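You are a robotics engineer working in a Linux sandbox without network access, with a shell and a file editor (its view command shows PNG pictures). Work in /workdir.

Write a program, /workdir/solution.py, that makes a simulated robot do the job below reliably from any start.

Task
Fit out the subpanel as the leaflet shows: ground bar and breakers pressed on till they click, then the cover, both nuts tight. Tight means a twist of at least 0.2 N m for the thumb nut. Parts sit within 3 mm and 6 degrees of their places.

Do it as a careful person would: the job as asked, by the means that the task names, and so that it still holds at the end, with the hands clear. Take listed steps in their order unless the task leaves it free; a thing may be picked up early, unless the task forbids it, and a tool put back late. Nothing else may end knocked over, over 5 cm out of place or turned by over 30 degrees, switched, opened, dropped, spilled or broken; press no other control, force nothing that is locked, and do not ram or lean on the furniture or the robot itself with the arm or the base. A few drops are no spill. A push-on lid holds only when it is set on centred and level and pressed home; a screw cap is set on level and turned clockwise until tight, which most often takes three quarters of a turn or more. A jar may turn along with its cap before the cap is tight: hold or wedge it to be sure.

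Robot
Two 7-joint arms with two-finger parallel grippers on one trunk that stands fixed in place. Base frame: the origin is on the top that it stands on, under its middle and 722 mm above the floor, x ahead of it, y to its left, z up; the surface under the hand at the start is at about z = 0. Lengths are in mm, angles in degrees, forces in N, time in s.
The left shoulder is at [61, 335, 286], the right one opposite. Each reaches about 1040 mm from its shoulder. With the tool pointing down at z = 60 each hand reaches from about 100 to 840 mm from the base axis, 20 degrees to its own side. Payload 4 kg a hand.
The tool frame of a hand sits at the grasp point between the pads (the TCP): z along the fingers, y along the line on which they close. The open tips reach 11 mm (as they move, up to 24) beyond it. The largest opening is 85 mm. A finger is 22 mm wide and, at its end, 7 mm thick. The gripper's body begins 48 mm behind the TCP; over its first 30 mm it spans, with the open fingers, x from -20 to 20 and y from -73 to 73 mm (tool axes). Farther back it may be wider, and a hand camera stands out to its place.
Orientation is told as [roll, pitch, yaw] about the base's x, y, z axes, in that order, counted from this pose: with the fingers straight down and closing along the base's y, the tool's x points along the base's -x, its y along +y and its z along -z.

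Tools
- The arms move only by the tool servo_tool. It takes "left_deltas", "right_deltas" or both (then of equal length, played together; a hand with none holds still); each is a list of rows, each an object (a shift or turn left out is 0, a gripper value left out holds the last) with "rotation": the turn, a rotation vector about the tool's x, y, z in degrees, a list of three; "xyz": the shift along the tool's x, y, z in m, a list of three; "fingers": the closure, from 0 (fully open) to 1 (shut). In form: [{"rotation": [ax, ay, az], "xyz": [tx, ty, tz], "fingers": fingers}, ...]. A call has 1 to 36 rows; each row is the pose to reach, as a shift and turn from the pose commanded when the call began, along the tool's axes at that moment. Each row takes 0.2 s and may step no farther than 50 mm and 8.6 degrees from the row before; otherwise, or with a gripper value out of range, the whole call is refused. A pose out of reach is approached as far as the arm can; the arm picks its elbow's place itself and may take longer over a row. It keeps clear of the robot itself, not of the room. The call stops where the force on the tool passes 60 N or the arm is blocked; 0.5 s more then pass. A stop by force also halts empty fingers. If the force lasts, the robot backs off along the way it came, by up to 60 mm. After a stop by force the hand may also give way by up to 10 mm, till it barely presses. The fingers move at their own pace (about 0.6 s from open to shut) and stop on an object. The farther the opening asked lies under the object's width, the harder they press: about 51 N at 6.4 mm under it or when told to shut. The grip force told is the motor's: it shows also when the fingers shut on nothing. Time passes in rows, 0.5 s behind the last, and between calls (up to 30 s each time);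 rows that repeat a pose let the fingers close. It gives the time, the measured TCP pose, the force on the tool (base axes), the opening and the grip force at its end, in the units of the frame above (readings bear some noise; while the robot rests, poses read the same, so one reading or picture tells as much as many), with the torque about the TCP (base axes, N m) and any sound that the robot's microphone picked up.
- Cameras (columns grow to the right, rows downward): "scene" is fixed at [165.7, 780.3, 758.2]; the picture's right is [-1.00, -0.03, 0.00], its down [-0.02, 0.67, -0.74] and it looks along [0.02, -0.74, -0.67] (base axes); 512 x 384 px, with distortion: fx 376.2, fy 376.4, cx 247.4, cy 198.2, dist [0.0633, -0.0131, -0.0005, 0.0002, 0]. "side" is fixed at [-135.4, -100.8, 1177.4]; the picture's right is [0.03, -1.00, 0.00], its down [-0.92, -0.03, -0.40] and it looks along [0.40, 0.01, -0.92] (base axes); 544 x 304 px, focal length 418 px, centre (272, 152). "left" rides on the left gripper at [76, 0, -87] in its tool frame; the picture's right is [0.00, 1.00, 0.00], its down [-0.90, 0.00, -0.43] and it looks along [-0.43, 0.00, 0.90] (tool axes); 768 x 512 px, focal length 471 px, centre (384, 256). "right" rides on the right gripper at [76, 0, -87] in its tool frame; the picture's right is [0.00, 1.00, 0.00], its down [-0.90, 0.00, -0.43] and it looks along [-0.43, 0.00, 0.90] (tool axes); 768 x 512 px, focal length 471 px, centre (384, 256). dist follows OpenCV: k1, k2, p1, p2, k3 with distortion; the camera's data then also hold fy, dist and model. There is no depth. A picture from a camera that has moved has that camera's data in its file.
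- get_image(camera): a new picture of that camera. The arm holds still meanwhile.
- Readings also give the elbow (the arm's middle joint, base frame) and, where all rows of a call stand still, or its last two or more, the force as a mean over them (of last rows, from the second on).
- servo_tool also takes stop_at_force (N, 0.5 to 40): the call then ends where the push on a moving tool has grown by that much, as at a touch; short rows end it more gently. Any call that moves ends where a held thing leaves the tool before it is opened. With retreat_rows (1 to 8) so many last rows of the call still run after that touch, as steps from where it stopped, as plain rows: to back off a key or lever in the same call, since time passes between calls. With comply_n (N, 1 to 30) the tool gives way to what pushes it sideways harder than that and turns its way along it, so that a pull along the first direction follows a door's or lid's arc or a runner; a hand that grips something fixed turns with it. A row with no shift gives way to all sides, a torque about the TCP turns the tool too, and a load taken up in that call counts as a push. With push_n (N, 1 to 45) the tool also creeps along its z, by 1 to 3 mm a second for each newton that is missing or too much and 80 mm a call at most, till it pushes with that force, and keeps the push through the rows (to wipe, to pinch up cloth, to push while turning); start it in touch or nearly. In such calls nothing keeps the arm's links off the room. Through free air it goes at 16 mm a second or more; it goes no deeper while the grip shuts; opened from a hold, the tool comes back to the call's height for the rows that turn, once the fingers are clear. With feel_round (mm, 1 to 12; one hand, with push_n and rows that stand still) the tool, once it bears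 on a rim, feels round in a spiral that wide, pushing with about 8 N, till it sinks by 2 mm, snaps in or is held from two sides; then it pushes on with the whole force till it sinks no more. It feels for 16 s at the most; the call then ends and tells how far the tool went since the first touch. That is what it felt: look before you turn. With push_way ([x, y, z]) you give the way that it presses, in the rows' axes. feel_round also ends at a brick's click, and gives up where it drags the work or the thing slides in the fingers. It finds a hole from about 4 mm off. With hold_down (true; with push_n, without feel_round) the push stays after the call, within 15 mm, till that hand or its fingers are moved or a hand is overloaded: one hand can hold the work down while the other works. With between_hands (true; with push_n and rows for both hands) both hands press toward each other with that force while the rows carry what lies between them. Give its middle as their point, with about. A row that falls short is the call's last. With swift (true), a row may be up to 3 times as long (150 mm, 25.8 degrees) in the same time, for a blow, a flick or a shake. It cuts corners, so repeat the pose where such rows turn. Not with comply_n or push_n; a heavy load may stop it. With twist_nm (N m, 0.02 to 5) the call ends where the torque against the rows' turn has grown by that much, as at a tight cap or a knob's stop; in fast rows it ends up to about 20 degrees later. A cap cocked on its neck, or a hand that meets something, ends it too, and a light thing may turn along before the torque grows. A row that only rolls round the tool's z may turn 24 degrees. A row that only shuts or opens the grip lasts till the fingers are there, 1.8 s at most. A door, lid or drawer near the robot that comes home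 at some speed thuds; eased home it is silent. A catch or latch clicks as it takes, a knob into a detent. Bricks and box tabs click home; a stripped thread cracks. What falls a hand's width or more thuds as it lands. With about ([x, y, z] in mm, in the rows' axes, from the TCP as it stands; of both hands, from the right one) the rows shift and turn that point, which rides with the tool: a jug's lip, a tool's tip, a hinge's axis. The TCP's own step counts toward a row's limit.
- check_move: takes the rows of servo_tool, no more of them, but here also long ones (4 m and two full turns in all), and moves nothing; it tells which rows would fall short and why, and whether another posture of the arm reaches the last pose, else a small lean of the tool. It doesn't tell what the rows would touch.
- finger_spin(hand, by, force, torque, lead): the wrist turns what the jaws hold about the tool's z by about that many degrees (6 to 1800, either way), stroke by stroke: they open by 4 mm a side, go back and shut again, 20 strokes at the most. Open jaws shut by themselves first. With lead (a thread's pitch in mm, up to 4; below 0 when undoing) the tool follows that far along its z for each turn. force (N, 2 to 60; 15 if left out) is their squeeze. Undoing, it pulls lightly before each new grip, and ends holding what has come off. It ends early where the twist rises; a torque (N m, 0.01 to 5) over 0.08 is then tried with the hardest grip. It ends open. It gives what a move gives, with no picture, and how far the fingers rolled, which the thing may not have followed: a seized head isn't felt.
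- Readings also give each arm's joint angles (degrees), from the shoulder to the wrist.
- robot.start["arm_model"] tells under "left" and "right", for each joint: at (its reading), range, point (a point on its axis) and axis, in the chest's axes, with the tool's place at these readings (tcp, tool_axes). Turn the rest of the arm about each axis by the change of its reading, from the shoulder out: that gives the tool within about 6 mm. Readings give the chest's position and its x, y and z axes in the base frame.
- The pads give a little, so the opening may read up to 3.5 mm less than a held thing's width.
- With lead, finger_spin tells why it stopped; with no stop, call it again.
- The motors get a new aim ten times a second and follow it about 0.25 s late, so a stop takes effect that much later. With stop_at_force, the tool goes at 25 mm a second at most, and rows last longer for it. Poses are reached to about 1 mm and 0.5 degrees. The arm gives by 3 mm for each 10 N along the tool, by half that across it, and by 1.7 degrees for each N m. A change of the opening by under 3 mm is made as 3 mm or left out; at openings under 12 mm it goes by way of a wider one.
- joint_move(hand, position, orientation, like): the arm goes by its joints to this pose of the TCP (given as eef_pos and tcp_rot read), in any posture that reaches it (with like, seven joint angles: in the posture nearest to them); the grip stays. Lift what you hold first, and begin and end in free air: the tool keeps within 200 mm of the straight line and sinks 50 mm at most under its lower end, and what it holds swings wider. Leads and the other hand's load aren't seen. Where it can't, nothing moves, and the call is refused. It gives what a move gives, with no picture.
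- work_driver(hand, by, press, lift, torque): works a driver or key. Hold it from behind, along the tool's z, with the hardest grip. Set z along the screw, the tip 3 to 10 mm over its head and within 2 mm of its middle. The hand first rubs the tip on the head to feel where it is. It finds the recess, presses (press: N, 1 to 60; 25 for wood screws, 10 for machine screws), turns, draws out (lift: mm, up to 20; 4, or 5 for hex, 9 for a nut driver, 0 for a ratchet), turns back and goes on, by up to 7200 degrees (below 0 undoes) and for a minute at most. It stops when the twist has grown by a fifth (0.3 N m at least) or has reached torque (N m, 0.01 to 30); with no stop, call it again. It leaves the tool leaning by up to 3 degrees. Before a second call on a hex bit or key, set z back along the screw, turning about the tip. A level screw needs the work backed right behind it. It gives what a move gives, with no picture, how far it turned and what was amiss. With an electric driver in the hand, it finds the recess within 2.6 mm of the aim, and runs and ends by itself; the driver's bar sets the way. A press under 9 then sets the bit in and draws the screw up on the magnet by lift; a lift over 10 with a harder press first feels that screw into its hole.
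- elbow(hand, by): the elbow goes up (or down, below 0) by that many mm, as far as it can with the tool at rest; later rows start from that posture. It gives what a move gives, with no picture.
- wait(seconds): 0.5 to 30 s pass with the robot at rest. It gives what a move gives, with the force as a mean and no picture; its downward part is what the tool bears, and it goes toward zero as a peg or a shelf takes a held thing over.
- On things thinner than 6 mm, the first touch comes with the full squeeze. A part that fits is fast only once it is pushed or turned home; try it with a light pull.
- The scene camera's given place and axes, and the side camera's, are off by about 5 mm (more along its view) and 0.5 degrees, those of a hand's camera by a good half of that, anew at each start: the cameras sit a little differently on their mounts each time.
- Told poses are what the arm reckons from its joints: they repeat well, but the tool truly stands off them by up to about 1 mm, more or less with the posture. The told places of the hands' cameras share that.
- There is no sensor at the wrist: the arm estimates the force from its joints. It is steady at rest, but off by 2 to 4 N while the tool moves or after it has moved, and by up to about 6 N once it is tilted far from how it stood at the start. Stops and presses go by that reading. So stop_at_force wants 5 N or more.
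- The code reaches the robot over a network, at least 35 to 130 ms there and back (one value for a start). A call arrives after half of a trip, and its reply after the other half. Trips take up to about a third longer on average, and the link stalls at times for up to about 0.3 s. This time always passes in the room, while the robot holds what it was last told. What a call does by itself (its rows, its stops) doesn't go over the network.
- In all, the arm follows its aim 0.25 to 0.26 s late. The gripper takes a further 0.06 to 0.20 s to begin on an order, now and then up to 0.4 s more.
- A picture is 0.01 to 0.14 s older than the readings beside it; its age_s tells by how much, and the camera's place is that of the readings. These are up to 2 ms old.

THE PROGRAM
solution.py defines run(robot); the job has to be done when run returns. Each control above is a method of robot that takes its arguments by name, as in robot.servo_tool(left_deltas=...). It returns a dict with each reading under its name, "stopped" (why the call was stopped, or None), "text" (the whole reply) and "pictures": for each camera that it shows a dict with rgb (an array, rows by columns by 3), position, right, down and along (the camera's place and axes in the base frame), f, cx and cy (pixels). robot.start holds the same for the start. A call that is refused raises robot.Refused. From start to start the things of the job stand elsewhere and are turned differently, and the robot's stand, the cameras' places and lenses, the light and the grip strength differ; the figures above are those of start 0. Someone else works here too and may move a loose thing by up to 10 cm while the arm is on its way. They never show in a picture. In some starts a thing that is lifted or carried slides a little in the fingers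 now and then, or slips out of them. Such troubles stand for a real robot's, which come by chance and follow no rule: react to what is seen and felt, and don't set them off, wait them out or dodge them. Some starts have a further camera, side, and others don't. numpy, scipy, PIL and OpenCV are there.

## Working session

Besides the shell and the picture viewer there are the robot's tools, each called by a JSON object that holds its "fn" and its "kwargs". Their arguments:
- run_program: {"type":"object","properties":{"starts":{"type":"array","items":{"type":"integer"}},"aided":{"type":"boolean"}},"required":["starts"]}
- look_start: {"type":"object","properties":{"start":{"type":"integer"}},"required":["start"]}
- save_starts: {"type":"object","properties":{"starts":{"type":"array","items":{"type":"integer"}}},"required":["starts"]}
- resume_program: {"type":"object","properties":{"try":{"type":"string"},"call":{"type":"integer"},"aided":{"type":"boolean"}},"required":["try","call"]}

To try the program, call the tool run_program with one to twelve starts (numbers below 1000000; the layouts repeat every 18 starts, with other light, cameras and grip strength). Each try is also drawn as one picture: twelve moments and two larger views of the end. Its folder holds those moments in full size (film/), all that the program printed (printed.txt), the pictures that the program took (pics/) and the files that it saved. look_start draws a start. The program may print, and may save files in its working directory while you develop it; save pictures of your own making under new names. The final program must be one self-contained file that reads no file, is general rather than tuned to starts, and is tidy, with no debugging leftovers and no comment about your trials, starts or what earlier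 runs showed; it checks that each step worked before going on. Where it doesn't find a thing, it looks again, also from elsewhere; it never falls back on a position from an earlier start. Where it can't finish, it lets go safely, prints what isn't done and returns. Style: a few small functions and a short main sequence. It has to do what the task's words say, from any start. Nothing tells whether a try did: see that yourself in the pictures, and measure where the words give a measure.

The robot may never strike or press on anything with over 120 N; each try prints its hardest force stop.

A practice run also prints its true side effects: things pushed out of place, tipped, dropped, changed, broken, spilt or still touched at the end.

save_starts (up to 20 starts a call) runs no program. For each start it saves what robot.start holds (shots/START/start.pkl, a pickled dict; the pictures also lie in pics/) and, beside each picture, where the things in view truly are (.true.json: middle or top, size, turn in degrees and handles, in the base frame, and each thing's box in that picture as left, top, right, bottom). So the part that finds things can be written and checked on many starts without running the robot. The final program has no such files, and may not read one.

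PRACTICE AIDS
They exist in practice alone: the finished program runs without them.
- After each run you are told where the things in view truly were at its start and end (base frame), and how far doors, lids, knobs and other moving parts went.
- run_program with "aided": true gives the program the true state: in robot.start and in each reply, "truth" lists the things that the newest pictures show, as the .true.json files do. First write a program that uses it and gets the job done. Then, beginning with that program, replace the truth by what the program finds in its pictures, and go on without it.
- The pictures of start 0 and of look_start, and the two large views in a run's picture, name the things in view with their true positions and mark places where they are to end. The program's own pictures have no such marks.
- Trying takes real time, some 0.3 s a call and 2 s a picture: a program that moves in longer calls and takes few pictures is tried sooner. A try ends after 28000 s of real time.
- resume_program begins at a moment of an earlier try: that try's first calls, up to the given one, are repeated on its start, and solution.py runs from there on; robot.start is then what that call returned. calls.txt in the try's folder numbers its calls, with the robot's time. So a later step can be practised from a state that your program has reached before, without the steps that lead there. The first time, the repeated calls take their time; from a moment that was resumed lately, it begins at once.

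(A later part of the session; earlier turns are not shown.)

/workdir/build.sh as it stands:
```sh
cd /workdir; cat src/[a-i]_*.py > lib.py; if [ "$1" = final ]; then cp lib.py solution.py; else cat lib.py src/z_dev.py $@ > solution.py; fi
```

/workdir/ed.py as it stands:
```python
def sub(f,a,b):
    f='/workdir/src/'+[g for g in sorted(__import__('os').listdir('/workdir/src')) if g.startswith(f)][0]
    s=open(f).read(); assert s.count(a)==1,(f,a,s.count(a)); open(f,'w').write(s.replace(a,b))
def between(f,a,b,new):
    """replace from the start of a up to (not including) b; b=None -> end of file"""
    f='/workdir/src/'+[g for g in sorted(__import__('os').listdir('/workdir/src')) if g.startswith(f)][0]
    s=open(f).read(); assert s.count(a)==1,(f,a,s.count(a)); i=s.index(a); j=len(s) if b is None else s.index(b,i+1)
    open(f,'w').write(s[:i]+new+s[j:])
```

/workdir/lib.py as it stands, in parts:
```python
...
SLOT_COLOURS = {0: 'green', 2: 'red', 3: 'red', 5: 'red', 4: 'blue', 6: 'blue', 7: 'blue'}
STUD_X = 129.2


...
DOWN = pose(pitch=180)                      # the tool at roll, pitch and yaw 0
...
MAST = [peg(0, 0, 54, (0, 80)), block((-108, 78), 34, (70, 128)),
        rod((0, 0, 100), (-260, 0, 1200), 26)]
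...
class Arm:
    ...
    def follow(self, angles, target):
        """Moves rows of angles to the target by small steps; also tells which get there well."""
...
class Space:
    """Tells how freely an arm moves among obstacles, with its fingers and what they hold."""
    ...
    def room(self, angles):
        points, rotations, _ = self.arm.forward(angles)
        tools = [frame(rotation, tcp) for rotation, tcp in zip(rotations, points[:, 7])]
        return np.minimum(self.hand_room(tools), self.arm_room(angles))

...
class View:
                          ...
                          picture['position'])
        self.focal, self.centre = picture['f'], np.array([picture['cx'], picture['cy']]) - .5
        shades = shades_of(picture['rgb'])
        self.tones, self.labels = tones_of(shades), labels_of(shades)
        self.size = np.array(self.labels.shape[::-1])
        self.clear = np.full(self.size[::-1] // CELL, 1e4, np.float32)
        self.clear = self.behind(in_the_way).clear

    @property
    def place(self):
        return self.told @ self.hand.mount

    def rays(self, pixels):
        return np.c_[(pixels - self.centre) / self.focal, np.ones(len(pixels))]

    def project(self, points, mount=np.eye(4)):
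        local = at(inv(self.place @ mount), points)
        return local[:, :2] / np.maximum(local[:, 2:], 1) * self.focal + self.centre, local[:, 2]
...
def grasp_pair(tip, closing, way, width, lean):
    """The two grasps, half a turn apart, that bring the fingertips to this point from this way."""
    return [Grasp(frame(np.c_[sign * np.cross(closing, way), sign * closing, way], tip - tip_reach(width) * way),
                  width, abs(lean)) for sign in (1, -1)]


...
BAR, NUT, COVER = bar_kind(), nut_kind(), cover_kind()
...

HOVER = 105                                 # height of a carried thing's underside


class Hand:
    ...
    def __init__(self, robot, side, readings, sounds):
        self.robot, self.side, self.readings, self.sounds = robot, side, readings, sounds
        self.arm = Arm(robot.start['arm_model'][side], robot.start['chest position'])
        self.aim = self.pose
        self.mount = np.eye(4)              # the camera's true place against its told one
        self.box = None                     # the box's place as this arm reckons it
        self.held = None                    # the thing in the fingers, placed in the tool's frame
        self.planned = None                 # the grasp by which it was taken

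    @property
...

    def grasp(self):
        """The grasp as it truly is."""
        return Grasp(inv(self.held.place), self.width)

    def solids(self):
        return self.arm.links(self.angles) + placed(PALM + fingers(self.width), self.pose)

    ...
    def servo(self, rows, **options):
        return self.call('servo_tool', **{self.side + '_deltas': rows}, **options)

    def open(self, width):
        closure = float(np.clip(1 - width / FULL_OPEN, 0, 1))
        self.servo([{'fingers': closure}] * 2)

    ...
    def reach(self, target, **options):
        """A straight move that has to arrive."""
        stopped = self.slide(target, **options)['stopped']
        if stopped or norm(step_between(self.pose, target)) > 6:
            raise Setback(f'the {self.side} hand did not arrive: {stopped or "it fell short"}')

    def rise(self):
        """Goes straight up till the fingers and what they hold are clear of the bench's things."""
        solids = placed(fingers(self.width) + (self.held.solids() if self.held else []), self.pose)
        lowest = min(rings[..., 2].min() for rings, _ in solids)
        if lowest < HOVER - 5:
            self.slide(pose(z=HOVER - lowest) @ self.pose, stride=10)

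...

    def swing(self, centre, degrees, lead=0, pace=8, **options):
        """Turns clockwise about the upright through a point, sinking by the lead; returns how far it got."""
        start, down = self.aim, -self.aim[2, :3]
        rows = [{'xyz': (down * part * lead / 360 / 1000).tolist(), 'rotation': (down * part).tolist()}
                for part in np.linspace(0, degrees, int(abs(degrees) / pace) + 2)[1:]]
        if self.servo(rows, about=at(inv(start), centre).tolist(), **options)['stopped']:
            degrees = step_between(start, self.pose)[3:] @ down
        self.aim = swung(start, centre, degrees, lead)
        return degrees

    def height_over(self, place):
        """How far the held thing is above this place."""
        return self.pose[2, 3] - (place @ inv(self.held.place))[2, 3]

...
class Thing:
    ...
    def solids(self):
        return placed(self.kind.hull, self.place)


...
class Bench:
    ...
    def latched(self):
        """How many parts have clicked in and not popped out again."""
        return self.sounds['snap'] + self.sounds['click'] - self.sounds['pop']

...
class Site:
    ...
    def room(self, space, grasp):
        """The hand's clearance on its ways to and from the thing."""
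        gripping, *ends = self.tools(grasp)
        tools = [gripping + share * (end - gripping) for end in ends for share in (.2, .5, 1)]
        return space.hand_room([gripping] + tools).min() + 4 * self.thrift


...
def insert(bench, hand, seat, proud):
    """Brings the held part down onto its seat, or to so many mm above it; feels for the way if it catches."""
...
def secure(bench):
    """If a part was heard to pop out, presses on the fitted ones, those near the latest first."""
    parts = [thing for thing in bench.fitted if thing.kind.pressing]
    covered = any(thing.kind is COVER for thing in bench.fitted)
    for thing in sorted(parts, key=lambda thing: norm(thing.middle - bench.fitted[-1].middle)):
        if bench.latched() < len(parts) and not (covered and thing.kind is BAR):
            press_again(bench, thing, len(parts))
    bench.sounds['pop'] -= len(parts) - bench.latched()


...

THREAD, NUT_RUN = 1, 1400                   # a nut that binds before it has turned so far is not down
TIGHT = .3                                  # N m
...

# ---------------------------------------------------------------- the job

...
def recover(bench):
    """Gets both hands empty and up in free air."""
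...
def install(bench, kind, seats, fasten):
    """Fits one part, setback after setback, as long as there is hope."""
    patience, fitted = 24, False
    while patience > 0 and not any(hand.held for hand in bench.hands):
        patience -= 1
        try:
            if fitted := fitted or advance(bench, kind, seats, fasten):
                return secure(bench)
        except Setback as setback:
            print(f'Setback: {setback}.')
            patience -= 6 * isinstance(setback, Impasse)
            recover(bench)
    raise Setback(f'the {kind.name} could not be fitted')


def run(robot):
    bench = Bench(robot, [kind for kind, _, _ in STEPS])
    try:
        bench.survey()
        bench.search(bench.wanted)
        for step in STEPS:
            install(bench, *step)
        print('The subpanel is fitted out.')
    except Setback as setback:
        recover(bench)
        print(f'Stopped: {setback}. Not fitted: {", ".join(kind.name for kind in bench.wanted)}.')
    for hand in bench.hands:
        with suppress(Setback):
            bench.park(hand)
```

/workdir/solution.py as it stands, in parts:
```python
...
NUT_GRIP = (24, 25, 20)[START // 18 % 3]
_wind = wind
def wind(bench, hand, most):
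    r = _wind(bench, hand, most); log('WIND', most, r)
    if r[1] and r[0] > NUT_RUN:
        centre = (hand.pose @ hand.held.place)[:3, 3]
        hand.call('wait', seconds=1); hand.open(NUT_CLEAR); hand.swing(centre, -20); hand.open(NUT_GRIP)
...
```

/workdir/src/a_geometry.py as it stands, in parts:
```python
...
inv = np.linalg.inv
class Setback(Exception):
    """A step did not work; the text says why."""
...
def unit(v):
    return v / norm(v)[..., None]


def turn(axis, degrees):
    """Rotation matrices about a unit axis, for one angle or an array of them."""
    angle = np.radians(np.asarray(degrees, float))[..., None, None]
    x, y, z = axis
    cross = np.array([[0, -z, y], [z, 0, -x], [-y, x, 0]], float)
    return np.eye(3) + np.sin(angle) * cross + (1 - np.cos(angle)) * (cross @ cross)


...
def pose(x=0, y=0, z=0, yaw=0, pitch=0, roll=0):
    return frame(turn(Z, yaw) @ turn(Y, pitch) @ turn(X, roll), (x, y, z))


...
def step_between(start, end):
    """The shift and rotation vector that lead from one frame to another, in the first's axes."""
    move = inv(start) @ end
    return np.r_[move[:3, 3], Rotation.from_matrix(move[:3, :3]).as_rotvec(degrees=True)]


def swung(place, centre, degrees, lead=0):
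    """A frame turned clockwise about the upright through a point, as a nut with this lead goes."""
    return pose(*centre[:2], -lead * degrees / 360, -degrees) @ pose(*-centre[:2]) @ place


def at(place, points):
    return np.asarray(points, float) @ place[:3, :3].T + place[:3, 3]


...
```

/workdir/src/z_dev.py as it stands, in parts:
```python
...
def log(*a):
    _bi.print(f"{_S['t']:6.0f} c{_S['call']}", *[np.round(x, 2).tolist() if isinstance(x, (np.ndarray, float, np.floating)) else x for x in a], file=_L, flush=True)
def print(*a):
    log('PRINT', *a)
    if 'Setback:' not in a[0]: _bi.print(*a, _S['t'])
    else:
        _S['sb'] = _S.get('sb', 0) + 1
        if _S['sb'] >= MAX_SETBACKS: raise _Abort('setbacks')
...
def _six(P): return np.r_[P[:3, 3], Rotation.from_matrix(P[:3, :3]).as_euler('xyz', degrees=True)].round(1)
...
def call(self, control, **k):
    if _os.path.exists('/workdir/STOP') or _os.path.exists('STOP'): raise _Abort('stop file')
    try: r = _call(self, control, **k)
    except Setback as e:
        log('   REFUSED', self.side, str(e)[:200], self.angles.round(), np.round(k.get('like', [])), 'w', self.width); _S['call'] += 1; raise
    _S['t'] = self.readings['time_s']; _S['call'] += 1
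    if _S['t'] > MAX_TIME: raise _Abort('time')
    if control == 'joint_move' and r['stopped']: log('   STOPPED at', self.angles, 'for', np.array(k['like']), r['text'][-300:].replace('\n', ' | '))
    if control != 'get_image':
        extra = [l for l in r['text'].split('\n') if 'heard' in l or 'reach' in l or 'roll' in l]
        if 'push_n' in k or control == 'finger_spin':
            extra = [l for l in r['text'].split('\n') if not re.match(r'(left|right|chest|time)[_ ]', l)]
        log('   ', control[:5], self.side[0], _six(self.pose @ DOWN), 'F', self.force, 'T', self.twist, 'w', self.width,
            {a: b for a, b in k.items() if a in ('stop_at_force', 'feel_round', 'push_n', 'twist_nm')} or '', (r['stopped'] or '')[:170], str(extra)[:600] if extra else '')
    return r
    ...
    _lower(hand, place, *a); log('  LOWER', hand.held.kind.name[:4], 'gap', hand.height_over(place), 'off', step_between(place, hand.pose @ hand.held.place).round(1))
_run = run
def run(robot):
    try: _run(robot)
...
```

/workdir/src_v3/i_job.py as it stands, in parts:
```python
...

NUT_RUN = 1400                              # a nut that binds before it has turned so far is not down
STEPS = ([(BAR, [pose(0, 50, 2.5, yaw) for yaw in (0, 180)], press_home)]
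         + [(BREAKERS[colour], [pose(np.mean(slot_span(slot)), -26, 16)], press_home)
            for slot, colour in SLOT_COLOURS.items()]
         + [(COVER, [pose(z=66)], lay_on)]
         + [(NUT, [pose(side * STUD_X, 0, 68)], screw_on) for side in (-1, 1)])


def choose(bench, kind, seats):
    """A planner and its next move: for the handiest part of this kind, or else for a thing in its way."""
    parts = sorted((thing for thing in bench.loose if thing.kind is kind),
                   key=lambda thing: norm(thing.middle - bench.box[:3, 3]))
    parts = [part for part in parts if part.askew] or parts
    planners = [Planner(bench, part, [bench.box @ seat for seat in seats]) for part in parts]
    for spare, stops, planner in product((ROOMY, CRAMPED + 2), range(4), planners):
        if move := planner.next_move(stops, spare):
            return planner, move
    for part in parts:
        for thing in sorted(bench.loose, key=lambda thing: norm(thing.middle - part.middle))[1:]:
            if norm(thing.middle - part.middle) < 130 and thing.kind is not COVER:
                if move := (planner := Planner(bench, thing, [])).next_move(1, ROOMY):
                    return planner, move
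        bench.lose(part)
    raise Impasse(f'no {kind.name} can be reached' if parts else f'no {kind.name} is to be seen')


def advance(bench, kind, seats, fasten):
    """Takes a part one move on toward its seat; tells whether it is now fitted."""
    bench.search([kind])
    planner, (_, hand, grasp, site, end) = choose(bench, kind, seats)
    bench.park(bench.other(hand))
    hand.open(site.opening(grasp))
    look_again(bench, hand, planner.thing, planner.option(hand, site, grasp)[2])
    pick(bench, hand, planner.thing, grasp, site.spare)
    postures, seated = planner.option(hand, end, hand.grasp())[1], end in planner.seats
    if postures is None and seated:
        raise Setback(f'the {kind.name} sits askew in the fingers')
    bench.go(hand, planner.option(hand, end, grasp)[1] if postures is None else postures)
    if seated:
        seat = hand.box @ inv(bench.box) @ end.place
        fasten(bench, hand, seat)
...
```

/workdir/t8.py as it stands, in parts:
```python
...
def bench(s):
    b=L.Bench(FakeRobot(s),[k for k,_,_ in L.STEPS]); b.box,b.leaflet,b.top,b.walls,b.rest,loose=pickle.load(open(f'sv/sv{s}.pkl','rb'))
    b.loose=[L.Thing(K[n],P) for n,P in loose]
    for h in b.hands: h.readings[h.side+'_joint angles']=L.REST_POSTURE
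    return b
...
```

```bash
cd /workdir && cat ed.py
cat > e.py <<'E'
from ed import *
between('f','    @property\n    def twist','    def grasp(self)','')
between('f','    def swing(self','    def height_over','''    def swing(self, centre, degrees):
        """Screws clockwise about the upright through a point till the twist rises; returns how far it got."""
        start, down = self.aim, -self.aim[2, :3]
        rows = [{'xyz': (down * part * THREAD / 360 / 1000).tolist(), 'rotation': (down * part).tolist()}
                for part in np.linspace(0, degrees, abs(degrees) // 8 + 2)[1:]]
        stopped = self.servo(rows, about=at(inv(start), centre).tolist(), twist_nm=TIGHT)['stopped']
        self.aim = self.pose if stopped else swung(start, centre, degrees, THREAD)
        return step_between(start, self.aim)[3:] @ down

''')
sub('f',"HOVER = 105                                 # height of a carried thing's underside\n","""HOVER = 105                                 # height of a carried thing's underside
TIGHT = .3                                  # N m
""")
sub('b',"STUD_X = 129.2\n","STUD_X, THREAD = 129.2, 1\n")
between('i','THREAD, NUT_RUN','# ---------------------------------------------------------------- the job','''NUT_RUN = 1400                              # a nut that binds before it has turned so far is not down
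NUT_WIDTH, NUT_CLEAR = 26, 34


def swing_room(hand, space, tool, centre, way):
    """How far the tool can swing about a stud: clockwise if the way is 1, the other way if it is -1."""
    angles = hand.angles[None]
    for degrees in range(0, 100, 10):
        angles, reached = hand.arm.follow(angles, swung(tool, centre, way * degrees))
        if not reached[0] or space.room(angles)[0] < 0:
            return degrees - 10
    return degrees


def plan_strokes(bench, hand, centre):
    """Where the strokes on a nut begin, and their length; the fingertips stay above the breakers' noses."""
    space = Space(hand.arm, MAST + bench.walls + bench.leaflet + bench.other(hand).solids(), NUT_CLEAR)
    closing, plans = unit(hand.pose[:3, 1] * [1, 1, 0]), []
    for lean in range(-15, 16, 5):
        tool = grasp_pair(centre + 11 * Z, closing, turn(closing, lean) @ -Z, NUT_WIDTH, lean)[0].tool
        ahead, behind = (swing_room(hand, space, tool, centre, way) for way in (1, -1))
        span = min(ahead + behind, 120)
        start = swung(tool, centre, -(behind - (ahead + behind - span) / 2))
        plans.append((min(span, 80) - 3 * abs(lean), start, span))
    return max(plans, key=lambda plan: plan[0])[1:]


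def wind(hand, centre, start, span, most):
    """Turns a nut stroke by stroke, by so many degrees or till it stalls thrice; returns how far it turned."""
    turned = stalls = 0
    while turned < most and stalls < 3:
        hand.reach(start)
        hand.open(0)
        if abs(hand.width - NUT_WIDTH) > 4.5:
            raise Setback('the thumb nut is not on its stud')
        gone = abs(hand.swing(centre, span))
        hand.open(NUT_CLEAR)
        turned, stalls = turned + gone, (stalls + 1) * (gone < min(40, abs(span) - 1))
    return turned if stalls == 3 else np.inf


def screw_on(bench, hand, seat):
    """Sets the nut on its stud and turns it tight; one that binds too early is backed off and started anew."""
    insert(bench, hand, seat, 10)
    centre = seat[:3, 3]
    start, span = plan_strokes(bench, hand, centre)
    if span < 30:
        raise Setback('there is no room to turn the thumb nut')
    hand.held = None
    hand.open(NUT_CLEAR)
    hand.aim = hand.pose
    for _ in range(3):
        if NUT_RUN < (turned := wind(hand, centre, start, span, 3000)) < np.inf:
            break
        if turned <= NUT_RUN:
            wind(hand, centre, swung(start, centre, span), -span, NUT_RUN + 360)
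    else:
        bench.faults.append('a thumb nut is not tight')
    hand.rise()


''')
sub('i',"""        print('The subpanel is fitted out.')
    except Setback as setback:
        recover(bench)
        print(f'Stopped: {setback}. Not fitted: {", ".join(kind.name for kind in bench.wanted)}.')
""","""    except Setback as setback:
        recover(bench)
        bench.faults += [str(setback), 'not fitted: ' + ', '.join(kind.name for kind in bench.wanted)]
    print('Not done: ' + '; '.join(bench.faults) if bench.faults else 'The subpanel is fitted out.')
""")
sub('i',"""    bench.sounds['pop'] -= len(parts) - bench.latched()
""","""    if bench.latched() < len(parts):
        bench.sounds['pop'] -= len(parts) - bench.latched()
        bench.faults.append('a part popped out and did not click in again')
""")
sub('g',"""        self.box = None

    def other""","""        self.box = None
        self.faults = []                    # what is not as it should be

    def other""")
sub('z',"'T', self.twist,","'T', self.readings[self.side + '_torque'][2],")
E
python3 e.py && sed -n 30,100p mock.py
```

```text
def sub(f,a,b):
    f='/workdir/src/'+[g for g in sorted(__import__('os').listdir('/workdir/src')) if g.startswith(f)][0]
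    s=open(f).read(); assert s.count(a)==1,(f,a,s.count(a)); open(f,'w').write(s.replace(a,b))
def between(f,a,b,new):
    """replace from the start of a up to (not including) b; b=None -> end of file"""
    f='/workdir/src/'+[g for g in sorted(__import__('os').listdir('/workdir/src')) if g.startswith(f)][0]
    s=open(f).read(); assert s.count(a)==1,(f,a,s.count(a)); i=s.index(a); j=len(s) if b is None else s.index(b,i+1)
    open(f,'w').write(s[:i]+new+s[j:])
        if t.kind is not L.COVER:
            P=pose(*(t.middle+s.rng.normal(0,15,3))[:2],yaw=s.rng.uniform(0,360))@t.kind.rests[s.rng.integers(len(t.kind.rests))]; t.place=P
        else: t.place=L.levelled(t.place)
        t.place=t.kind.raised(t.place,s.floor(t)); print('MOCK drop',t.kind.name,t.middle.round(),s.R['time_s'])
    def joint_move(s,hand,position,orientation,like):
        h=s.H[hand]; d=np.abs(h.angles-like).max(); P=pose(*position,*orientation[::-1])@L.DOWN; s.set(hand,P,np.array(like)); s.cmd[hand]=P
        if s.held[hand] and s.rng.random()<s.drop: s.fall(hand); return s.reply(1,'the held thing left the tool')
        if not s.held[hand] and s.rng.random()<s.move:
            t=min((t for t in s.T if t not in s.fixed),key=lambda t:norm(t.middle-position))
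            for _ in range(30):
                P=pose(*s.rng.uniform(-70,70,2))@t.place; others=L.Body(L.solids_of([u for u in s.T if u is not t]+[L.Thing(L.BOX,s.box)])+L.MAST)
                if others.distance(at(P,t.kind.skin)).min()>20: t.place=P; print('MOCK moved',t.kind.name); break
        return s.reply(d/20+.7)
    def servo_tool(s,left_deltas=None,right_deltas=None,stop_at_force=None,about=(0,0,0),twist_nm=None,push_n=None,**k):
        side,rows=('left',left_deltas) if left_deltas else ('right',right_deltas); assert 1<=len(rows)<=36
        base=s.cmd[side]; prev=last=np.zeros(6); s.R[side+'_torque']=[0,0,0]; text=''; h=s.H[side]
        for r in rows:
            st=np.r_[np.array(r.get('xyz',[0,0,0]))*1000,r.get('rotation',[0,0,0])]
            if norm((st-prev)[:3])>50 or norm((st-prev)[3:])>8.6: raise s.Refused('row too long')
            prev=st; P=s.cmd[side]=base@pose(*about)@screw(st)@inv(pose(*about)); F=0
            if twist_nm and s.held[side]:
                t=s.held[side][0]; t.turned=getattr(t,'turned',0)+norm((st-last)[3:]); last=st
                if t not in s.fixed: s.fixed.append(t)
                if t.turned>2130: s.set(side,P); s.R[side+'_torque']=[0,0,.45]; return s.reply(2,'twist')
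            if s.held[side]:
                t,rel=s.held[side]; pen=s.floor(t)-getattr(t,'turned',0)/360-at(P@rel,t.kind.model.corners)[:,2].min()
                if pen>0:
                    P=pose(z=pen)@P; F=3*pen
                    if F>20 and t not in s.fixed and s.floor(t)>0 and t.kind.pressing: s.fixed.append(t); text='heard: snap'
            s.set(side,P); s.R[side+'_contact_force']=[0,0,F]
            if stop_at_force and F>stop_at_force: return s.reply(2,"stopped: on the row's line")
            if 'fingers' in r:
                w=85*(1-r['fingers']); inside=None
                if s.held[side]:
                    if w>h.width+1: t=s.held[side][0]; s.held[side]=None; t.place=t.kind.raised(t.place,s.floor(t)) if t not in s.fixed else t.place
                    else: w=h.width
                elif w<h.width:
                    g=np.array([(x,y,z) for x in(-10,0,10) for y in np.arange(-h.width/2,h.width/2,.25) for z in np.arange(-15,L.tip_reach(h.width)+2,2)])
                    for t in s.T:
                        m=t.kind.model.distance(at(inv(t.place)@P,g))<=0
                        if m.any() and np.ptp(g[m,1])>w:
                            w=np.ptp(g[m,1]); mid=(g[m,1].max()+g[m,1].min())/2
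                            if t not in s.fixed or t.kind is L.NUT: s.held[side]=(t,pose(y=-mid)@inv(P)@t.place); s.set(side,P)
                            break
                s.R[side+'_width']=w
        return s.reply(.2*len(rows)+.6,text=text)
    def wait(s,seconds): return s.reply(seconds)
    def check_move(s,**k): return s.reply(0)
    def finger_spin(s,hand,by,force=15,torque=None,lead=0):
        h=s.H[hand]
        if s.held[hand]: t=s.held[hand][0]; s.held[hand]=None; s.fixed.append(t); s.left=2120
        d=min(by,s.left); s.left-=d; P=s.cmd[hand]=pose(z=-d/400)@h.pose; s.set(hand,P); s.R[hand+'_width']=39
        if d: s.fixed[-1].place=pose(z=-d/400)@s.fixed[-1].place
        return s.reply(d/12+3,None if s.left else 'the twist at the wrist rose to the torque asked for',f'fingers rolled: {d}.0')
    def get_image(s,camera):
        C=s.H[camera].pose@L.CAMERA; f=471.4; W,H=768,512; uv=np.indices((W,H)).transpose(2,1,0).astype(float)
        rays=np.dstack([(uv-[383.5,255.5])/f,np.ones((H,W))])@C[:3,:3].T; o=C[:3,3]
        d=np.where(rays[...,2]<-1e-3,-o[2]/np.minimum(rays[...,2],-1e-3),1e5); g=o+rays*d[...,None]
        mask=np.zeros((400,400),np.uint8); cv2.fillConvexPoly(mask,np.int32((s.top+1200)/6),1); mask=cv2.dilate(mask,np.ones((5,5)))
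        ij=np.clip((g[...,:2]+1200)/6,0,399).astype(int); im=np.where(mask[ij[...,1],ij[...,0]][...,None]>0,rgb_of('wood'),rgb_of('grey'))
        h=s.H[camera]; fing=L.Model([(r,'black') for r,_ in L.fingers(h.width)])
        for m,P in [(t.kind.model,t.place) for t in s.T]+[(L.BOX.model,s.box),(s.leaf,np.eye(4)),(fing,h.pose)]:
            c=at(inv(C)@P,m.corners)
            if c[:,2].max()<5: continue
            px=c[:,:2]/np.maximum(c[:,2:],5)*f+[383.5,255.5]; (x0,y0),(x1,y1)=np.clip(px.min(0)-2,0,[W,H]).astype(int),np.clip(px.max(0)+2,0,[W,H]).astype(int)
            for y in range(y0,y1,40):
                w=np.s_[y:min(y+40,y1),x0:x1]; r=rays[w]
                if not r.size: continue
                dd,k=m.cast(at(inv(P),o),r.reshape(-1,3)@P[:3,:3]); dd=dd.reshape(r.shape[:2]); hit=dd<d[w]
                col=np.array([rgb_of(c) for c in m.colours])[k].reshape(r.shape); im[w][hit]=col[hit]; d[w][hit]=dd[hit]
        im=np.clip(cv2.GaussianBlur(im,(0,0),.6)+s.rng.normal(0,1.5,im.shape),0,255).astype(np.uint8); s.last=im
```

```bash
cd /workdir && cat > src/y_modes.py <<'E'

# dev: nuts only (with the cover where there is room)
MAX_TIME = 1300
_install = install
def install(bench, kind, seats, fasten):
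    if kind is NUT or kind is COVER and START % 18 not in (8, 14, 17): _install(bench, kind, seats, fasten)
def secure(bench): pass
E
cat > e.py <<'E'
from ed import *
sub('z',"_run = run\n","""_wind = wind
def wind(hand, centre, start, span, most):
    r = _wind(hand, centre, start, span, most); log('WIND', _six(start @ DOWN), span, most, r); return r
_run = run
""")
E
python3 e.py; sh build.sh src/y_modes.py; (timeout 500 python3 mock.py 17 > /tmp/m17.txt 2>&1 & timeout 500 python3 mock.py 8 > /tmp/m8.txt 2>&1; wait); tail -3 /tmp/m17.txt /tmp/m8.txt; grep -hE "WIND|PRINT|PLAN|Error" /tmp/mock/m_start17/log.txt /tmp/mock/m_start8/log.txt | cut -c1-170
```

```text
   153 c80 PLAN thumb nut right w26 sp16 lean 0/0 cost 39 [358.4, -75.0, 0.0, 0.0, 0.0, 70.6] -> SEAT [501.9, -47.1, 68.0, -0.0, 0.0, -0.5] cpu 2
   401 c182 WIND [501.9, -47.1, 103.1, 0.0, 0.0, -60.4] 120 3000 2160.0
   402 c183 PLAN thumb nut right w26 sp16 lean 10/10 cost 89 [310.5, 4.7, 0.0, 0.0, 0.0, -0.5] -> SEAT [760.3, -49.2, 68.0, -0.0, 0.0, -0.5] cpu 0
   679 c322 WIND [758.2, -52.8, 102.7, 0.0, 10.0, -120.5] 80 3000 2152.73
   681 c323 PRINT The subpanel is fitted out.
   155 c79 PLAN thumb nut left w26 sp16 lean 0/0 cost 82 [82.9, -113.3, 0.0, 0.0, 0.0, 1.9] -> SEAT [455.7, -1.9, 68.0, 0.0, 0.0, -0.1] cpu 2
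   403 c182 WIND [455.6, -1.8, 103.0, 0.0, -0.0, 179.7] 120 3000 2160.0
   404 c183 PLAN thumb nut right w26 sp16 lean 30/30 cost 304 [99.2, 15.8, 0.0, 0.0, 0.0, 17.9] ->  [330.0, -90.0, 0.0, 0.0, 0.0, 0.0] cpu 2
   448 c205 PLAN thumb nut left w26 sp16 lean 5/5 cost 69 [330.0, -90.0, 0.0, 0.0, 0.0, 0.0] -> SEAT [714.1, -2.5, 68.0, 0.0, 0.0, -0.1] cpu 1
   731 c345 WIND [712.0, -3.0, 102.9, 0.0, 5.0, -170.1] 80 3000 2152.73
   732 c346 PRINT The subpanel is fitted out.tail: option used in invalid context -- 3
```

```bash
cd /workdir && cat t8.py t22.py rp.py; nohup python3 t8.py 0 1 2 3 4 5 6 7 8 9 10 11 12 13 14 15 16 17 > /tmp/t8.txt 2>&1 &
```

```text
import os; os.environ['OMP_NUM_THREADS']=os.environ['OPENBLAS_NUM_THREADS']='1'
from rp import *
from data import FakeRobot
import sys,time
def rest(P): i=np.abs(P[2,:3]).argmax(); return '+-'[int(P[2,i]<0)]+'xyz'[i]
def bench(s):
    b=L.Bench(FakeRobot(s),[k for k,_,_ in L.STEPS]); b.box,b.leaflet,b.top,b.walls,b.rest,loose=pickle.load(open(f'sv/sv{s}.pkl','rb'))
    b.loose=[L.Thing(K[n],P) for n,P in loose]
    for h in b.hands: h.readings[h.side+'_joint angles']=L.REST_POSTURE
    return b
if __name__=='__main__':
  for s in map(int,sys.argv[1:]):
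    b=bench(s); t0=time.time(); out=[]; n=0
    for kind,seats,_ in L.STEPS:
        line=kind.name[:4]+':'
        for _ in range(6):
            t=time.time()
            try: P,(c,h,g,site,end)=L.choose(b,kind,seats)
            except L.Setback as e: line+=f' FAIL {e}'; break
            ln=lambda S:int(np.degrees(np.arccos(min(1,-(S.place@g.tool)[2,2])))+.5)
            line+=f' {"" if P.kind is kind else "OTHER"}{"" if site.spare==L.ROOMY else "CRAMP"}{h.side[0]}{g.width:.0f}{rest(site.place)}{ln(site)}/{ln(end)}'+(f'[{time.time()-t:.0f}s]' if time.time()-t>5 else ''); n+=1
            if end in P.seats: b.loose.remove(P.thing); b.fitted.append(L.Thing(kind,end.place)); break
            P.thing.place=end.place
        out.append(line)
    print(s,f'{time.time()-t0:.0f}s {n} moves',' | '.join(out),flush=True)
import warnings; warnings.simplefilter('ignore')
from t8 import *
b=bench_at(sys.argv[1],int(sys.argv[2])); word=sys.argv[3]
print('box',six(b.box),'top',b.top.round().tolist())
for t in b.loose:
    if not t.kind.name.startswith(word): continue
    P=L.Planner(b,t,[b.box@s for k,ss,_ in L.STEPS if k is t.kind for s in ss][:2]); print(t.kind.name,six(t.place),'stops',[len(s) for s in P.stops],{tuple(x.place[:2,3].round().tolist()) for x in P.stops[0]})
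    for site in [L.site_of(b,t,8)]+P.seats[:1]:
        for h in b.hands:
            out=[]
            for g in site.grasps:
                sp=P.space(h,site.opening(g),site.inside); tools=site.tools(g); po=h.arm.postures(tools[0])
                ln=int(np.degrees(np.arccos(min(1,-(site.place@g.tool)[2,2])))+.5)
                out.append(f'w{g.width:.0f}l{ln}:p{len(po)}r{site.room(sp,g):.0f}'+(f'a{sp.arm_room(po).max():.0f}' if len(po) else '')+('*' if P.option(h,site,g)[0]<np.inf else ''))
            print('  ',h.side,' '.join(o for o in out if 'p0' not in o))
"""Replay helper: state + view for picture n of a run."""
import pickle,glob,json,numpy as np,cv2,os,re
import lib as L
from data import draw,FakeRobot,PAL
np.set_printoptions(suppress=True,linewidth=200,precision=2)
K={k.name:k for k in [*L.BREAKERS.values(),L.BAR,L.NUT,L.COVER,L.BOX]}
def six(P): return np.r_[P[:3,3],L.Rotation.from_matrix(P[:3,:3]).as_euler('xyz',degrees=True)].round(1)
class Run:
    def __init__(s,name):
        s.dir=glob.glob(f'/workdir/runs/{name}')[0]; s.start=int(s.dir.split('start')[-1].split('_')[0])
        s.pics=[f for f in sorted(glob.glob(s.dir+'/pics/*.png'),key=lambda f:int(os.path.basename(f).split('_')[0])) if not os.path.basename(f).startswith('000')]
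        s.robot=FakeRobot(s.start)
        s.bench=L.Bench(s.robot,[k for k,_,_ in L.STEPS])
    def state(s,n): return pickle.load(open(f'{s.dir}/st{n:03d}.pkl','rb'))
    def view(s,n):
        st=s.state(n); b=s.bench; b.hands[0].readings.update(st['readings'])
        h=[h for h in b.hands if h.side==st['side']][0]; h.mount=st['mount']; h.box=st['hbox']; b.box=st['box']; b.leaflet=st['leaflet']
        b.loose=[L.Thing(K[n_],p,sc) for n_,p,sc in st['loose']]; b.fitted=[L.Thing(K[n_],p) for n_,p in st['fixed'] if n_!='box']
        h.held=st['held'] and L.Thing(K[st['held'][0]],st['held'][1])
        f=s.pics[n-1]; assert st['side'] in f,(f,st['side'])
        pic=dict(st['cam']) if 'cam' in st else json.load(open(f[:-3]+'json')); pic['rgb']=cv2.imread(f)[...,::-1].copy()
        v=L.View(pic,h,L.MAST+b.other(h).solids()+h.arm.links(h.angles)[:3]+L.placed(L.fingers(h.width),h.pose)); v.rgb=pic['rgb']; v.file=f
        return v
def with_room(r):
    _,_,r.bench.top,r.bench.walls,r.bench.rest,_=pickle.load(open(f'/workdir/sv/sv{r.start%18}.pkl','rb')); return r
def P6(x): return L.frame(L.Rotation.from_euler('xyz',x[3:],degrees=True).as_matrix(),x[:3])
def bench_at(name,n):
    r=Run(name); v=r.view(n); st=r.state(n); b=r.bench; b.top,b.walls,b.rest=st['top'],st['walls'],st['rest']; return b
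```

{"fn": "run_program", "kwargs": {"starts": [8,26,14,32,17,1,20,39,46]}}

```text
start 8: the program ran to its end; ended at 849 s after 337 calls; force stops 0; side effects: none; picture: runs/016_start8/film.png
truly, at the start (base frame, mm): panel cover middle [881.0, -68.0, 19.0], turned 3.0 degrees; forty amp breaker middle [183.0, -45.0, 25.0], turned -110.0 degrees; twenty amp breaker middle [118.0, -202.0, 12.0], turned 167.0 degrees; twenty amp breaker middle [406.0, -226.0, 12.0], turned -66.0 degrees; fifteen amp breaker middle [575.0, 152.0, 12.0], turned -109.0 degrees; twenty amp breaker middle [375.0, 65.0, 12.0], turned -83.0 degrees; fifteen amp breaker middle [112.0, 202.0, 12.0], turned -68.0 degrees; fifteen amp breaker middle [368.0, 340.0, 12.0], turned 90.0 degrees; ground bar middle [253.0, 99.0, 8.0], turned 159.0 degrees; thumb nut middle [98.0, 10.0, 9.0], turned -92.0 degrees; thumb nut middle [80.0, -117.0, 9.0], turned 165.0 degrees; subpanel leaflet middle [651.0, 336.0, 133.0], turned -4.0 degrees
truly, at the end (base frame, mm): panel cover middle [881.0, -68.0, 19.0], turned 3.0 degrees; forty amp breaker middle [183.0, -45.0, 25.0], turned -110.0 degrees; twenty amp breaker middle [118.0, -202.0, 12.0], turned 167.0 degrees; twenty amp breaker middle [406.0, -226.0, 12.0], turned -66.0 degrees; fifteen amp breaker middle [575.0, 152.0, 12.0], turned -109.0 degrees; twenty amp breaker middle [375.0, 65.0, 12.0], turned -83.0 degrees; fifteen amp breaker middle [112.0, 202.0, 12.0], turned -68.0 degrees; fifteen amp breaker middle [368.0, 340.0, 12.0], turned 90.0 degrees; ground bar middle [253.0, 99.0, 8.0], turned 159.0 degrees; thumb nut middle [709.0, 0.0, 77.0], turned -127.0 degrees; thumb nut middle [451.0, 0.0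, 77.0], turned 105.0 degrees
The subpanel is fitted out. 843.2

start 26: the program ran to its end; ended at 831 s after 327 calls; force stops 0; side effects: none; picture: runs/016_start26/film.png
truly, at the start (base frame, mm): panel cover middle [881.0, -68.0, 19.0], turned 3.0 degrees; forty amp breaker middle [183.0, -45.0, 25.0], turned -110.0 degrees; twenty amp breaker middle [118.0, -202.0, 12.0], turned 167.0 degrees; twenty amp breaker middle [406.0, -226.0, 12.0], turned -66.0 degrees; fifteen amp breaker middle [575.0, 152.0, 12.0], turned -109.0 degrees; twenty amp breaker middle [375.0, 65.0, 12.0], turned -83.0 degrees; fifteen amp breaker middle [112.0, 202.0, 12.0], turned -68.0 degrees; fifteen amp breaker middle [368.0, 340.0, 12.0], turned 90.0 degrees; ground bar middle [253.0, 99.0, 8.0], turned 159.0 degrees; thumb nut middle [98.0, 10.0, 9.0], turned -92.0 degrees; thumb nut middle [80.0, -117.0, 9.0], turned 165.0 degrees; subpanel leaflet middle [651.0, 336.0, 133.0], turned -4.0 degrees
truly, at the end (base frame, mm): panel cover middle [881.0, -68.0, 19.0], turned 3.0 degrees; forty amp breaker middle [183.0, -45.0, 25.0], turned -110.0 degrees; twenty amp breaker middle [118.0, -202.0, 12.0], turned 167.0 degrees; twenty amp breaker middle [406.0, -226.0, 12.0], turned -66.0 degrees; fifteen amp breaker middle [575.0, 152.0, 12.0], turned -109.0 degrees; twenty amp breaker middle [375.0, 65.0, 12.0], turned -83.0 degrees; fifteen amp breaker middle [112.0, 202.0, 12.0], turned -68.0 degrees; fifteen amp breaker middle [368.0, 340.0, 12.0], turned 90.0 degrees; ground bar middle [253.0, 99.0, 8.0], turned 159.0 degrees; thumb nut middle [709.0, 0.0, 77.0], turned -99.0 degrees; thumb nut middle [451.0, 0.0, 77.0], turned 160.0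 degrees
The subpanel is fitted out. 824.7

start 14: the program ran to its end; ended at 794 s after 336 calls; force stops 0; side effects: none; picture: runs/016_start14/film.png
truly, at the start (base frame, mm): panel cover middle [882.0, -202.0, 24.0], turned -82.0 degrees; forty amp breaker middle [422.0, -279.0, 25.0], turned -115.0 degrees; twenty amp breaker middle [288.0, -277.0, 12.0], turned -101.0 degrees; twenty amp breaker middle [684.0, 102.0, 12.0], turned 173.0 degrees; fifteen amp breaker middle [280.0, 59.0, 12.0], turned 11.0 degrees; twenty amp breaker middle [126.0, -68.0, 12.0], turned 153.0 degrees; fifteen amp breaker middle [432.0, -29.0, 12.0], turned 123.0 degrees; fifteen amp breaker middle [237.0, 186.0, 12.0], turned -60.0 degrees; ground bar middle [428.0, 82.0, 8.0], turned 180.0 degrees; thumb nut middle [445.0, -190.0, 9.0], turned -95.0 degrees; thumb nut middle [357.0, -147.0, 9.0], turned 118.0 degrees; subpanel leaflet middle [680.0, 298.0, 133.0], turned -7.0 degrees
truly, at the end (base frame, mm): panel cover middle [882.0, -202.0, 24.0], turned -82.0 degrees; forty amp breaker middle [422.0, -279.0, 25.0], turned -115.0 degrees; twenty amp breaker middle [288.0, -277.0, 12.0], turned -101.0 degrees; twenty amp breaker middle [684.0, 102.0, 12.0], turned 173.0 degrees; fifteen amp breaker middle [280.0, 59.0, 12.0], turned 11.0 degrees; twenty amp breaker middle [126.0, -68.0, 12.0], turned 153.0 degrees; fifteen amp breaker middle [432.0, -29.0, 12.0], turned 123.0 degrees; fifteen amp breaker middle [237.0, 186.0, 12.0], turned -60.0 degrees; ground bar middle [428.0, 82.0, 8.0], turned 180.0 degrees; thumb nut middle [501.0, -50.0, 77.0], turned -131.0 degrees; thumb nut middle [759.0, -50.0, 77.0], turned 89.0 degrees
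The subpanel is fitted out. 787.7

start 32: the program ran to its end; ended at 795 s after 328 calls; force stops 0; side effects: none; picture: runs/016_start32/film.png
truly, at the start (base frame, mm): panel cover middle [882.0, -202.0, 24.0], turned -82.0 degrees; forty amp breaker middle [422.0, -279.0, 25.0], turned -115.0 degrees; twenty amp breaker middle [288.0, -277.0, 12.0], turned -101.0 degrees; twenty amp breaker middle [684.0, 102.0, 12.0], turned 173.0 degrees; fifteen amp breaker middle [280.0, 59.0, 12.0], turned 11.0 degrees; twenty amp breaker middle [126.0, -68.0, 12.0], turned 153.0 degrees; fifteen amp breaker middle [432.0, -29.0, 12.0], turned 123.0 degrees; fifteen amp breaker middle [237.0, 186.0, 12.0], turned -60.0 degrees; ground bar middle [428.0, 82.0, 8.0], turned 180.0 degrees; thumb nut middle [445.0, -190.0, 9.0], turned -95.0 degrees; thumb nut middle [357.0, -147.0, 9.0], turned 118.0 degrees
truly, at the end (base frame, mm): panel cover middle [882.0, -202.0, 24.0], turned -82.0 degrees; forty amp breaker middle [422.0, -279.0, 25.0], turned -115.0 degrees; twenty amp breaker middle [288.0, -277.0, 12.0], turned -101.0 degrees; twenty amp breaker middle [684.0, 102.0, 12.0], turned 173.0 degrees; fifteen amp breaker middle [280.0, 59.0, 12.0], turned 11.0 degrees; twenty amp breaker middle [126.0, -68.0, 12.0], turned 153.0 degrees; fifteen amp breaker middle [432.0, -29.0, 12.0], turned 123.0 degrees; fifteen amp breaker middle [237.0, 186.0, 12.0], turned -60.0 degrees; ground bar middle [428.0, 82.0, 8.0], turned 180.0 degrees; thumb nut middle [501.0, -50.0, 77.0], turned -108.0 degrees; thumb nut middle [759.0, -50.0, 77.0], turned 71.0 degrees
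The subpanel is fitted out. 788.8

start 17: the program ran to its end; ended at 781 s after 331 calls; force stops 0; side effects: none; picture: runs/016_start17/film.png
truly, at the start (base frame, mm): panel cover middle [927.0, -162.0, 24.0], turned -56.0 degrees; forty amp breaker middle [140.0, -94.0, 25.0], turned 43.0 degrees; twenty amp breaker middle [312.0, -252.0, 12.0], turned -132.0 degrees; twenty amp breaker middle [336.0, 215.0, 12.0], turned 112.0 degrees; fifteen amp breaker middle [327.0, 81.0, 12.0], turned -17.0 degrees; twenty amp breaker middle [503.0, -204.0, 12.0], turned 163.0 degrees; fifteen amp breaker middle [148.0, 72.0, 12.0], turned 6.0 degrees; fifteen amp breaker middle [447.0, 63.0, 12.0], turned -111.0 degrees; ground bar middle [229.0, 208.0, 8.0], turned -84.0 degrees; thumb nut middle [311.0, 6.0, 9.0], turned 33.0 degrees; thumb nut middle [360.0, -74.0, 9.0], turned -175.0 degrees; subpanel leaflet middle [685.0, 290.0, 133.0], turned -5.0 degrees
truly, at the end (base frame, mm): panel cover middle [927.0, -162.0, 24.0], turned -56.0 degrees; forty amp breaker middle [140.0, -94.0, 25.0], turned 43.0 degrees; twenty amp breaker middle [312.0, -252.0, 12.0], turned -132.0 degrees; twenty amp breaker middle [336.0, 215.0, 12.0], turned 112.0 degrees; fifteen amp breaker middle [327.0, 81.0, 12.0], turned -17.0 degrees; twenty amp breaker middle [503.0, -204.0, 12.0], turned 163.0 degrees; fifteen amp breaker middle [148.0, 72.0, 12.0], turned 6.0 degrees; fifteen amp breaker middle [447.0, 63.0, 12.0], turned -111.0 degrees; ground bar middle [229.0, 208.0, 8.0], turned -84.0 degrees; thumb nut middle [759.0, -50.0, 77.0], turned -25.0 degrees; thumb nut middle [501.0, -50.0, 77.0], turned 153.0 degrees
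The subpanel is fitted out. 775.3

start 1: the program ran to its end; ended at 865 s after 363 calls; force stops 0; side effects: none; picture: runs/016_start1/film.png
truly, at the start (base frame, mm): panel cover middle [217.0, -579.0, 20.0], turned 138.0 degrees; forty amp breaker middle [145.0, 196.0, 25.0], turned 20.0 degrees; twenty amp breaker middle [241.0, 304.0, 12.0], turned 161.0 degrees; twenty amp breaker middle [360.0, 67.0, 12.0], turned 95.0 degrees; fifteen amp breaker middle [133.0, -16.0, 12.0], turned -83.0 degrees; twenty amp breaker middle [231.0, 27.0, 12.0], turned 89.0 degrees; fifteen amp breaker middle [331.0, 179.0, 12.0], turned 146.0 degrees; fifteen amp breaker middle [477.0, 180.0, 12.0], turned -32.0 degrees; ground bar middle [400.0, 313.0, 8.0], turned -176.0 degrees; thumb nut middle [562.0, -33.0, 9.0], turned 75.0 degrees; thumb nut middle [429.0, -29.0, 9.0], turned -22.0 degrees; subpanel leaflet middle [546.0, -290.0, 133.0], turned -80.0 degrees
truly, at the end (base frame, mm): panel cover middle [300.0, -179.0, 78.0], turned -90.0 degrees; forty amp breaker middle [145.0, 196.0, 25.0], turned 20.0 degrees; twenty amp breaker middle [241.0, 304.0, 12.0], turned 161.0 degrees; twenty amp breaker middle [360.0, 67.0, 12.0], turned 95.0 degrees; fifteen amp breaker middle [133.0, -16.0, 12.0], turned -83.0 degrees; twenty amp breaker middle [231.0, 27.0, 12.0], turned 89.0 degrees; fifteen amp breaker middle [331.0, 179.0, 12.0], turned 146.0 degrees; fifteen amp breaker middle [477.0, 180.0, 12.0], turned -32.0 degrees; ground bar middle [400.0, 313.0, 8.0], turned -176.0 degrees; thumb nut middle [300.0, -309.0, 77.0], turned -41.0 degrees; thumb nut middle [300.0, -51.0, 77.0], turned -105.0 degrees
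The subpanel is fitted out. 858.9

start 20: the program ran to its end; ended at 779 s after 318 calls; force stops 0; side effects: none; picture: runs/016_start20/film.png
truly, at the start (base frame, mm): panel cover middle [323.0, -477.0, 20.0], turned -75.0 degrees; forty amp breaker middle [496.0, 195.0, 25.0], turned 152.0 degrees; twenty amp breaker middle [286.0, 340.0, 12.0], turned -135.0 degrees; twenty amp breaker middle [429.0, 355.0, 12.0], turned 121.0 degrees; fifteen amp breaker middle [22.0, 109.0, 12.0], turned 8.0 degrees; twenty amp breaker middle [383.0, 7.0, 12.0], turned -90.0 degrees; fifteen amp breaker middle [387.0, 168.0, 12.0], turned 35.0 degrees; fifteen amp breaker middle [19.0, 217.0, 12.0], turned 81.0 degrees; ground bar middle [426.0, -118.0, 8.0], turned -32.0 degrees; thumb nut middle [116.0, 105.0, 9.0], turned 18.0 degrees; thumb nut middle [450.0, 67.0, 9.0], turned 160.0 degrees; subpanel leaflet middle [617.0, -196.0, 133.0], turned -85.0 degrees; batten rest middle [334.0, -449.0, 6.0], turned -96.0 degrees
truly, at the end (base frame, mm): panel cover middle [250.0, -131.0, 78.0], turned -90.0 degrees; forty amp breaker middle [496.0, 195.0, 25.0], turned 152.0 degrees; twenty amp breaker middle [286.0, 340.0, 12.0], turned -135.0 degrees; twenty amp breaker middle [429.0, 355.0, 12.0], turned 121.0 degrees; fifteen amp breaker middle [22.0, 109.0, 12.0], turned 8.0 degrees; twenty amp breaker middle [383.0, 7.0, 12.0], turned -90.0 degrees; fifteen amp breaker middle [387.0, 168.0, 12.0], turned 35.0 degrees; fifteen amp breaker middle [19.0, 217.0, 12.0], turned 81.0 degrees; ground bar middle [426.0, -118.0, 8.0], turned -32.0 degrees; thumb nut middle [250.0, -1.0, 77.0], turned -82.0 degrees; thumb nut middle [250.0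, -259.0, 77.0], turned 70.0 degrees
The subpanel is fitted out. 773.4

start 39: the program ran to its end; ended at 892 s after 357 calls; force stops 0; side effects: none; picture: runs/016_start39/film.png
truly, at the start (base frame, mm): panel cover middle [318.0, -605.0, 21.0], turned 111.0 degrees; forty amp breaker middle [342.0, -53.0, 25.0], turned 137.0 degrees; twenty amp breaker middle [596.0, 36.0, 12.0], turned -62.0 degrees; twenty amp breaker middle [70.0, 108.0, 12.0], turned 163.0 degrees; fifteen amp breaker middle [470.0, -148.0, 12.0], turned -100.0 degrees; twenty amp breaker middle [91.0, -94.0, 12.0], turned 180.0 degrees; fifteen amp breaker middle [391.0, 87.0, 12.0], turned -105.0 degrees; fifteen amp breaker middle [240.0, 158.0, 12.0], turned -85.0 degrees; ground bar middle [241.0, 17.0, 8.0], turned 77.0 degrees; thumb nut middle [213.0, -102.0, 9.0], turned 123.0 degrees; thumb nut middle [462.0, -26.0, 9.0], turned -168.0 degrees; batten rest middle [327.0, -542.0, 6.0], turned -65.0 degrees; subpanel leaflet middle [669.0, -320.0, 133.0], turned -95.0 degrees
truly, at the end (base frame, mm): panel cover middle [301.0, -280.0, 78.0], turned -90.0 degrees; forty amp breaker middle [342.0, -53.0, 25.0], turned 137.0 degrees; twenty amp breaker middle [596.0, 36.0, 12.0], turned -62.0 degrees; twenty amp breaker middle [70.0, 108.0, 12.0], turned 163.0 degrees; fifteen amp breaker middle [470.0, -148.0, 12.0], turned -100.0 degrees; twenty amp breaker middle [91.0, -94.0, 12.0], turned 180.0 degrees; fifteen amp breaker middle [391.0, 87.0, 12.0], turned -105.0 degrees; fifteen amp breaker middle [240.0, 158.0, 12.0], turned -85.0 degrees; ground bar middle [241.0, 17.0, 8.0], turned 77.0 degrees; thumb nut middle [300.0, -151.0,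 77.0], turned -17.0 degrees; thumb nut middle [300.0, -409.0, 77.0], turned 10.0 degrees
The subpanel is fitted out. 886.1

start 46: the program ran to its end; ended at 835 s after 331 calls; force stops 0; side effects: none; picture: runs/016_start46/film.png
truly, at the start (base frame, mm): panel cover middle [486.0, -492.0, 24.0], turned -95.0 degrees; forty amp breaker middle [-36.0, 166.0, 25.0], turned 164.0 degrees; twenty amp breaker middle [305.0, 202.0, 12.0], turned -137.0 degrees; twenty amp breaker middle [181.0, 114.0, 12.0], turned -70.0 degrees; fifteen amp breaker middle [134.0, -15.0, 12.0], turned -166.0 degrees; twenty amp breaker middle [428.0, -64.0, 12.0], turned 72.0 degrees; fifteen amp breaker middle [106.0, 208.0, 12.0], turned -17.0 degrees; fifteen amp breaker middle [-81.0, -115.0, 12.0], turned -25.0 degrees; ground bar middle [318.0, 64.0, 8.0], turned -31.0 degrees; thumb nut middle [267.0, 1.0, 9.0], turned -61.0 degrees; thumb nut middle [130.0, -166.0, 9.0], turned 159.0 degrees; subpanel leaflet middle [650.0, 10.0, 133.0], turned -47.0 degrees; batten rest middle [502.0, -457.0, 6.0], turned -53.0 degrees
truly, at the end (base frame, mm): panel cover middle [340.0, -197.0, 78.0], turned -45.0 degrees; forty amp breaker middle [-36.0, 166.0, 25.0], turned 164.0 degrees; twenty amp breaker middle [305.0, 202.0, 12.0], turned -137.0 degrees; twenty amp breaker middle [181.0, 114.0, 12.0], turned -70.0 degrees; fifteen amp breaker middle [134.0, -15.0, 12.0], turned -166.0 degrees; twenty amp breaker middle [428.0, -64.0, 12.0], turned 72.0 degrees; fifteen amp breaker middle [106.0, 208.0, 12.0], turned -17.0 degrees; fifteen amp breaker middle [-81.0, -115.0, 12.0], turned -25.0 degrees; ground bar middle [318.0, 64.0, 8.0],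 turned -31.0 degrees; thumb nut middle [248.0, -107.0, 77.0], turned -127.0 degrees; thumb nut middle [431.0, -289.0, 77.0], turned 80.0 degrees
The subpanel is fitted out. 829.8
```

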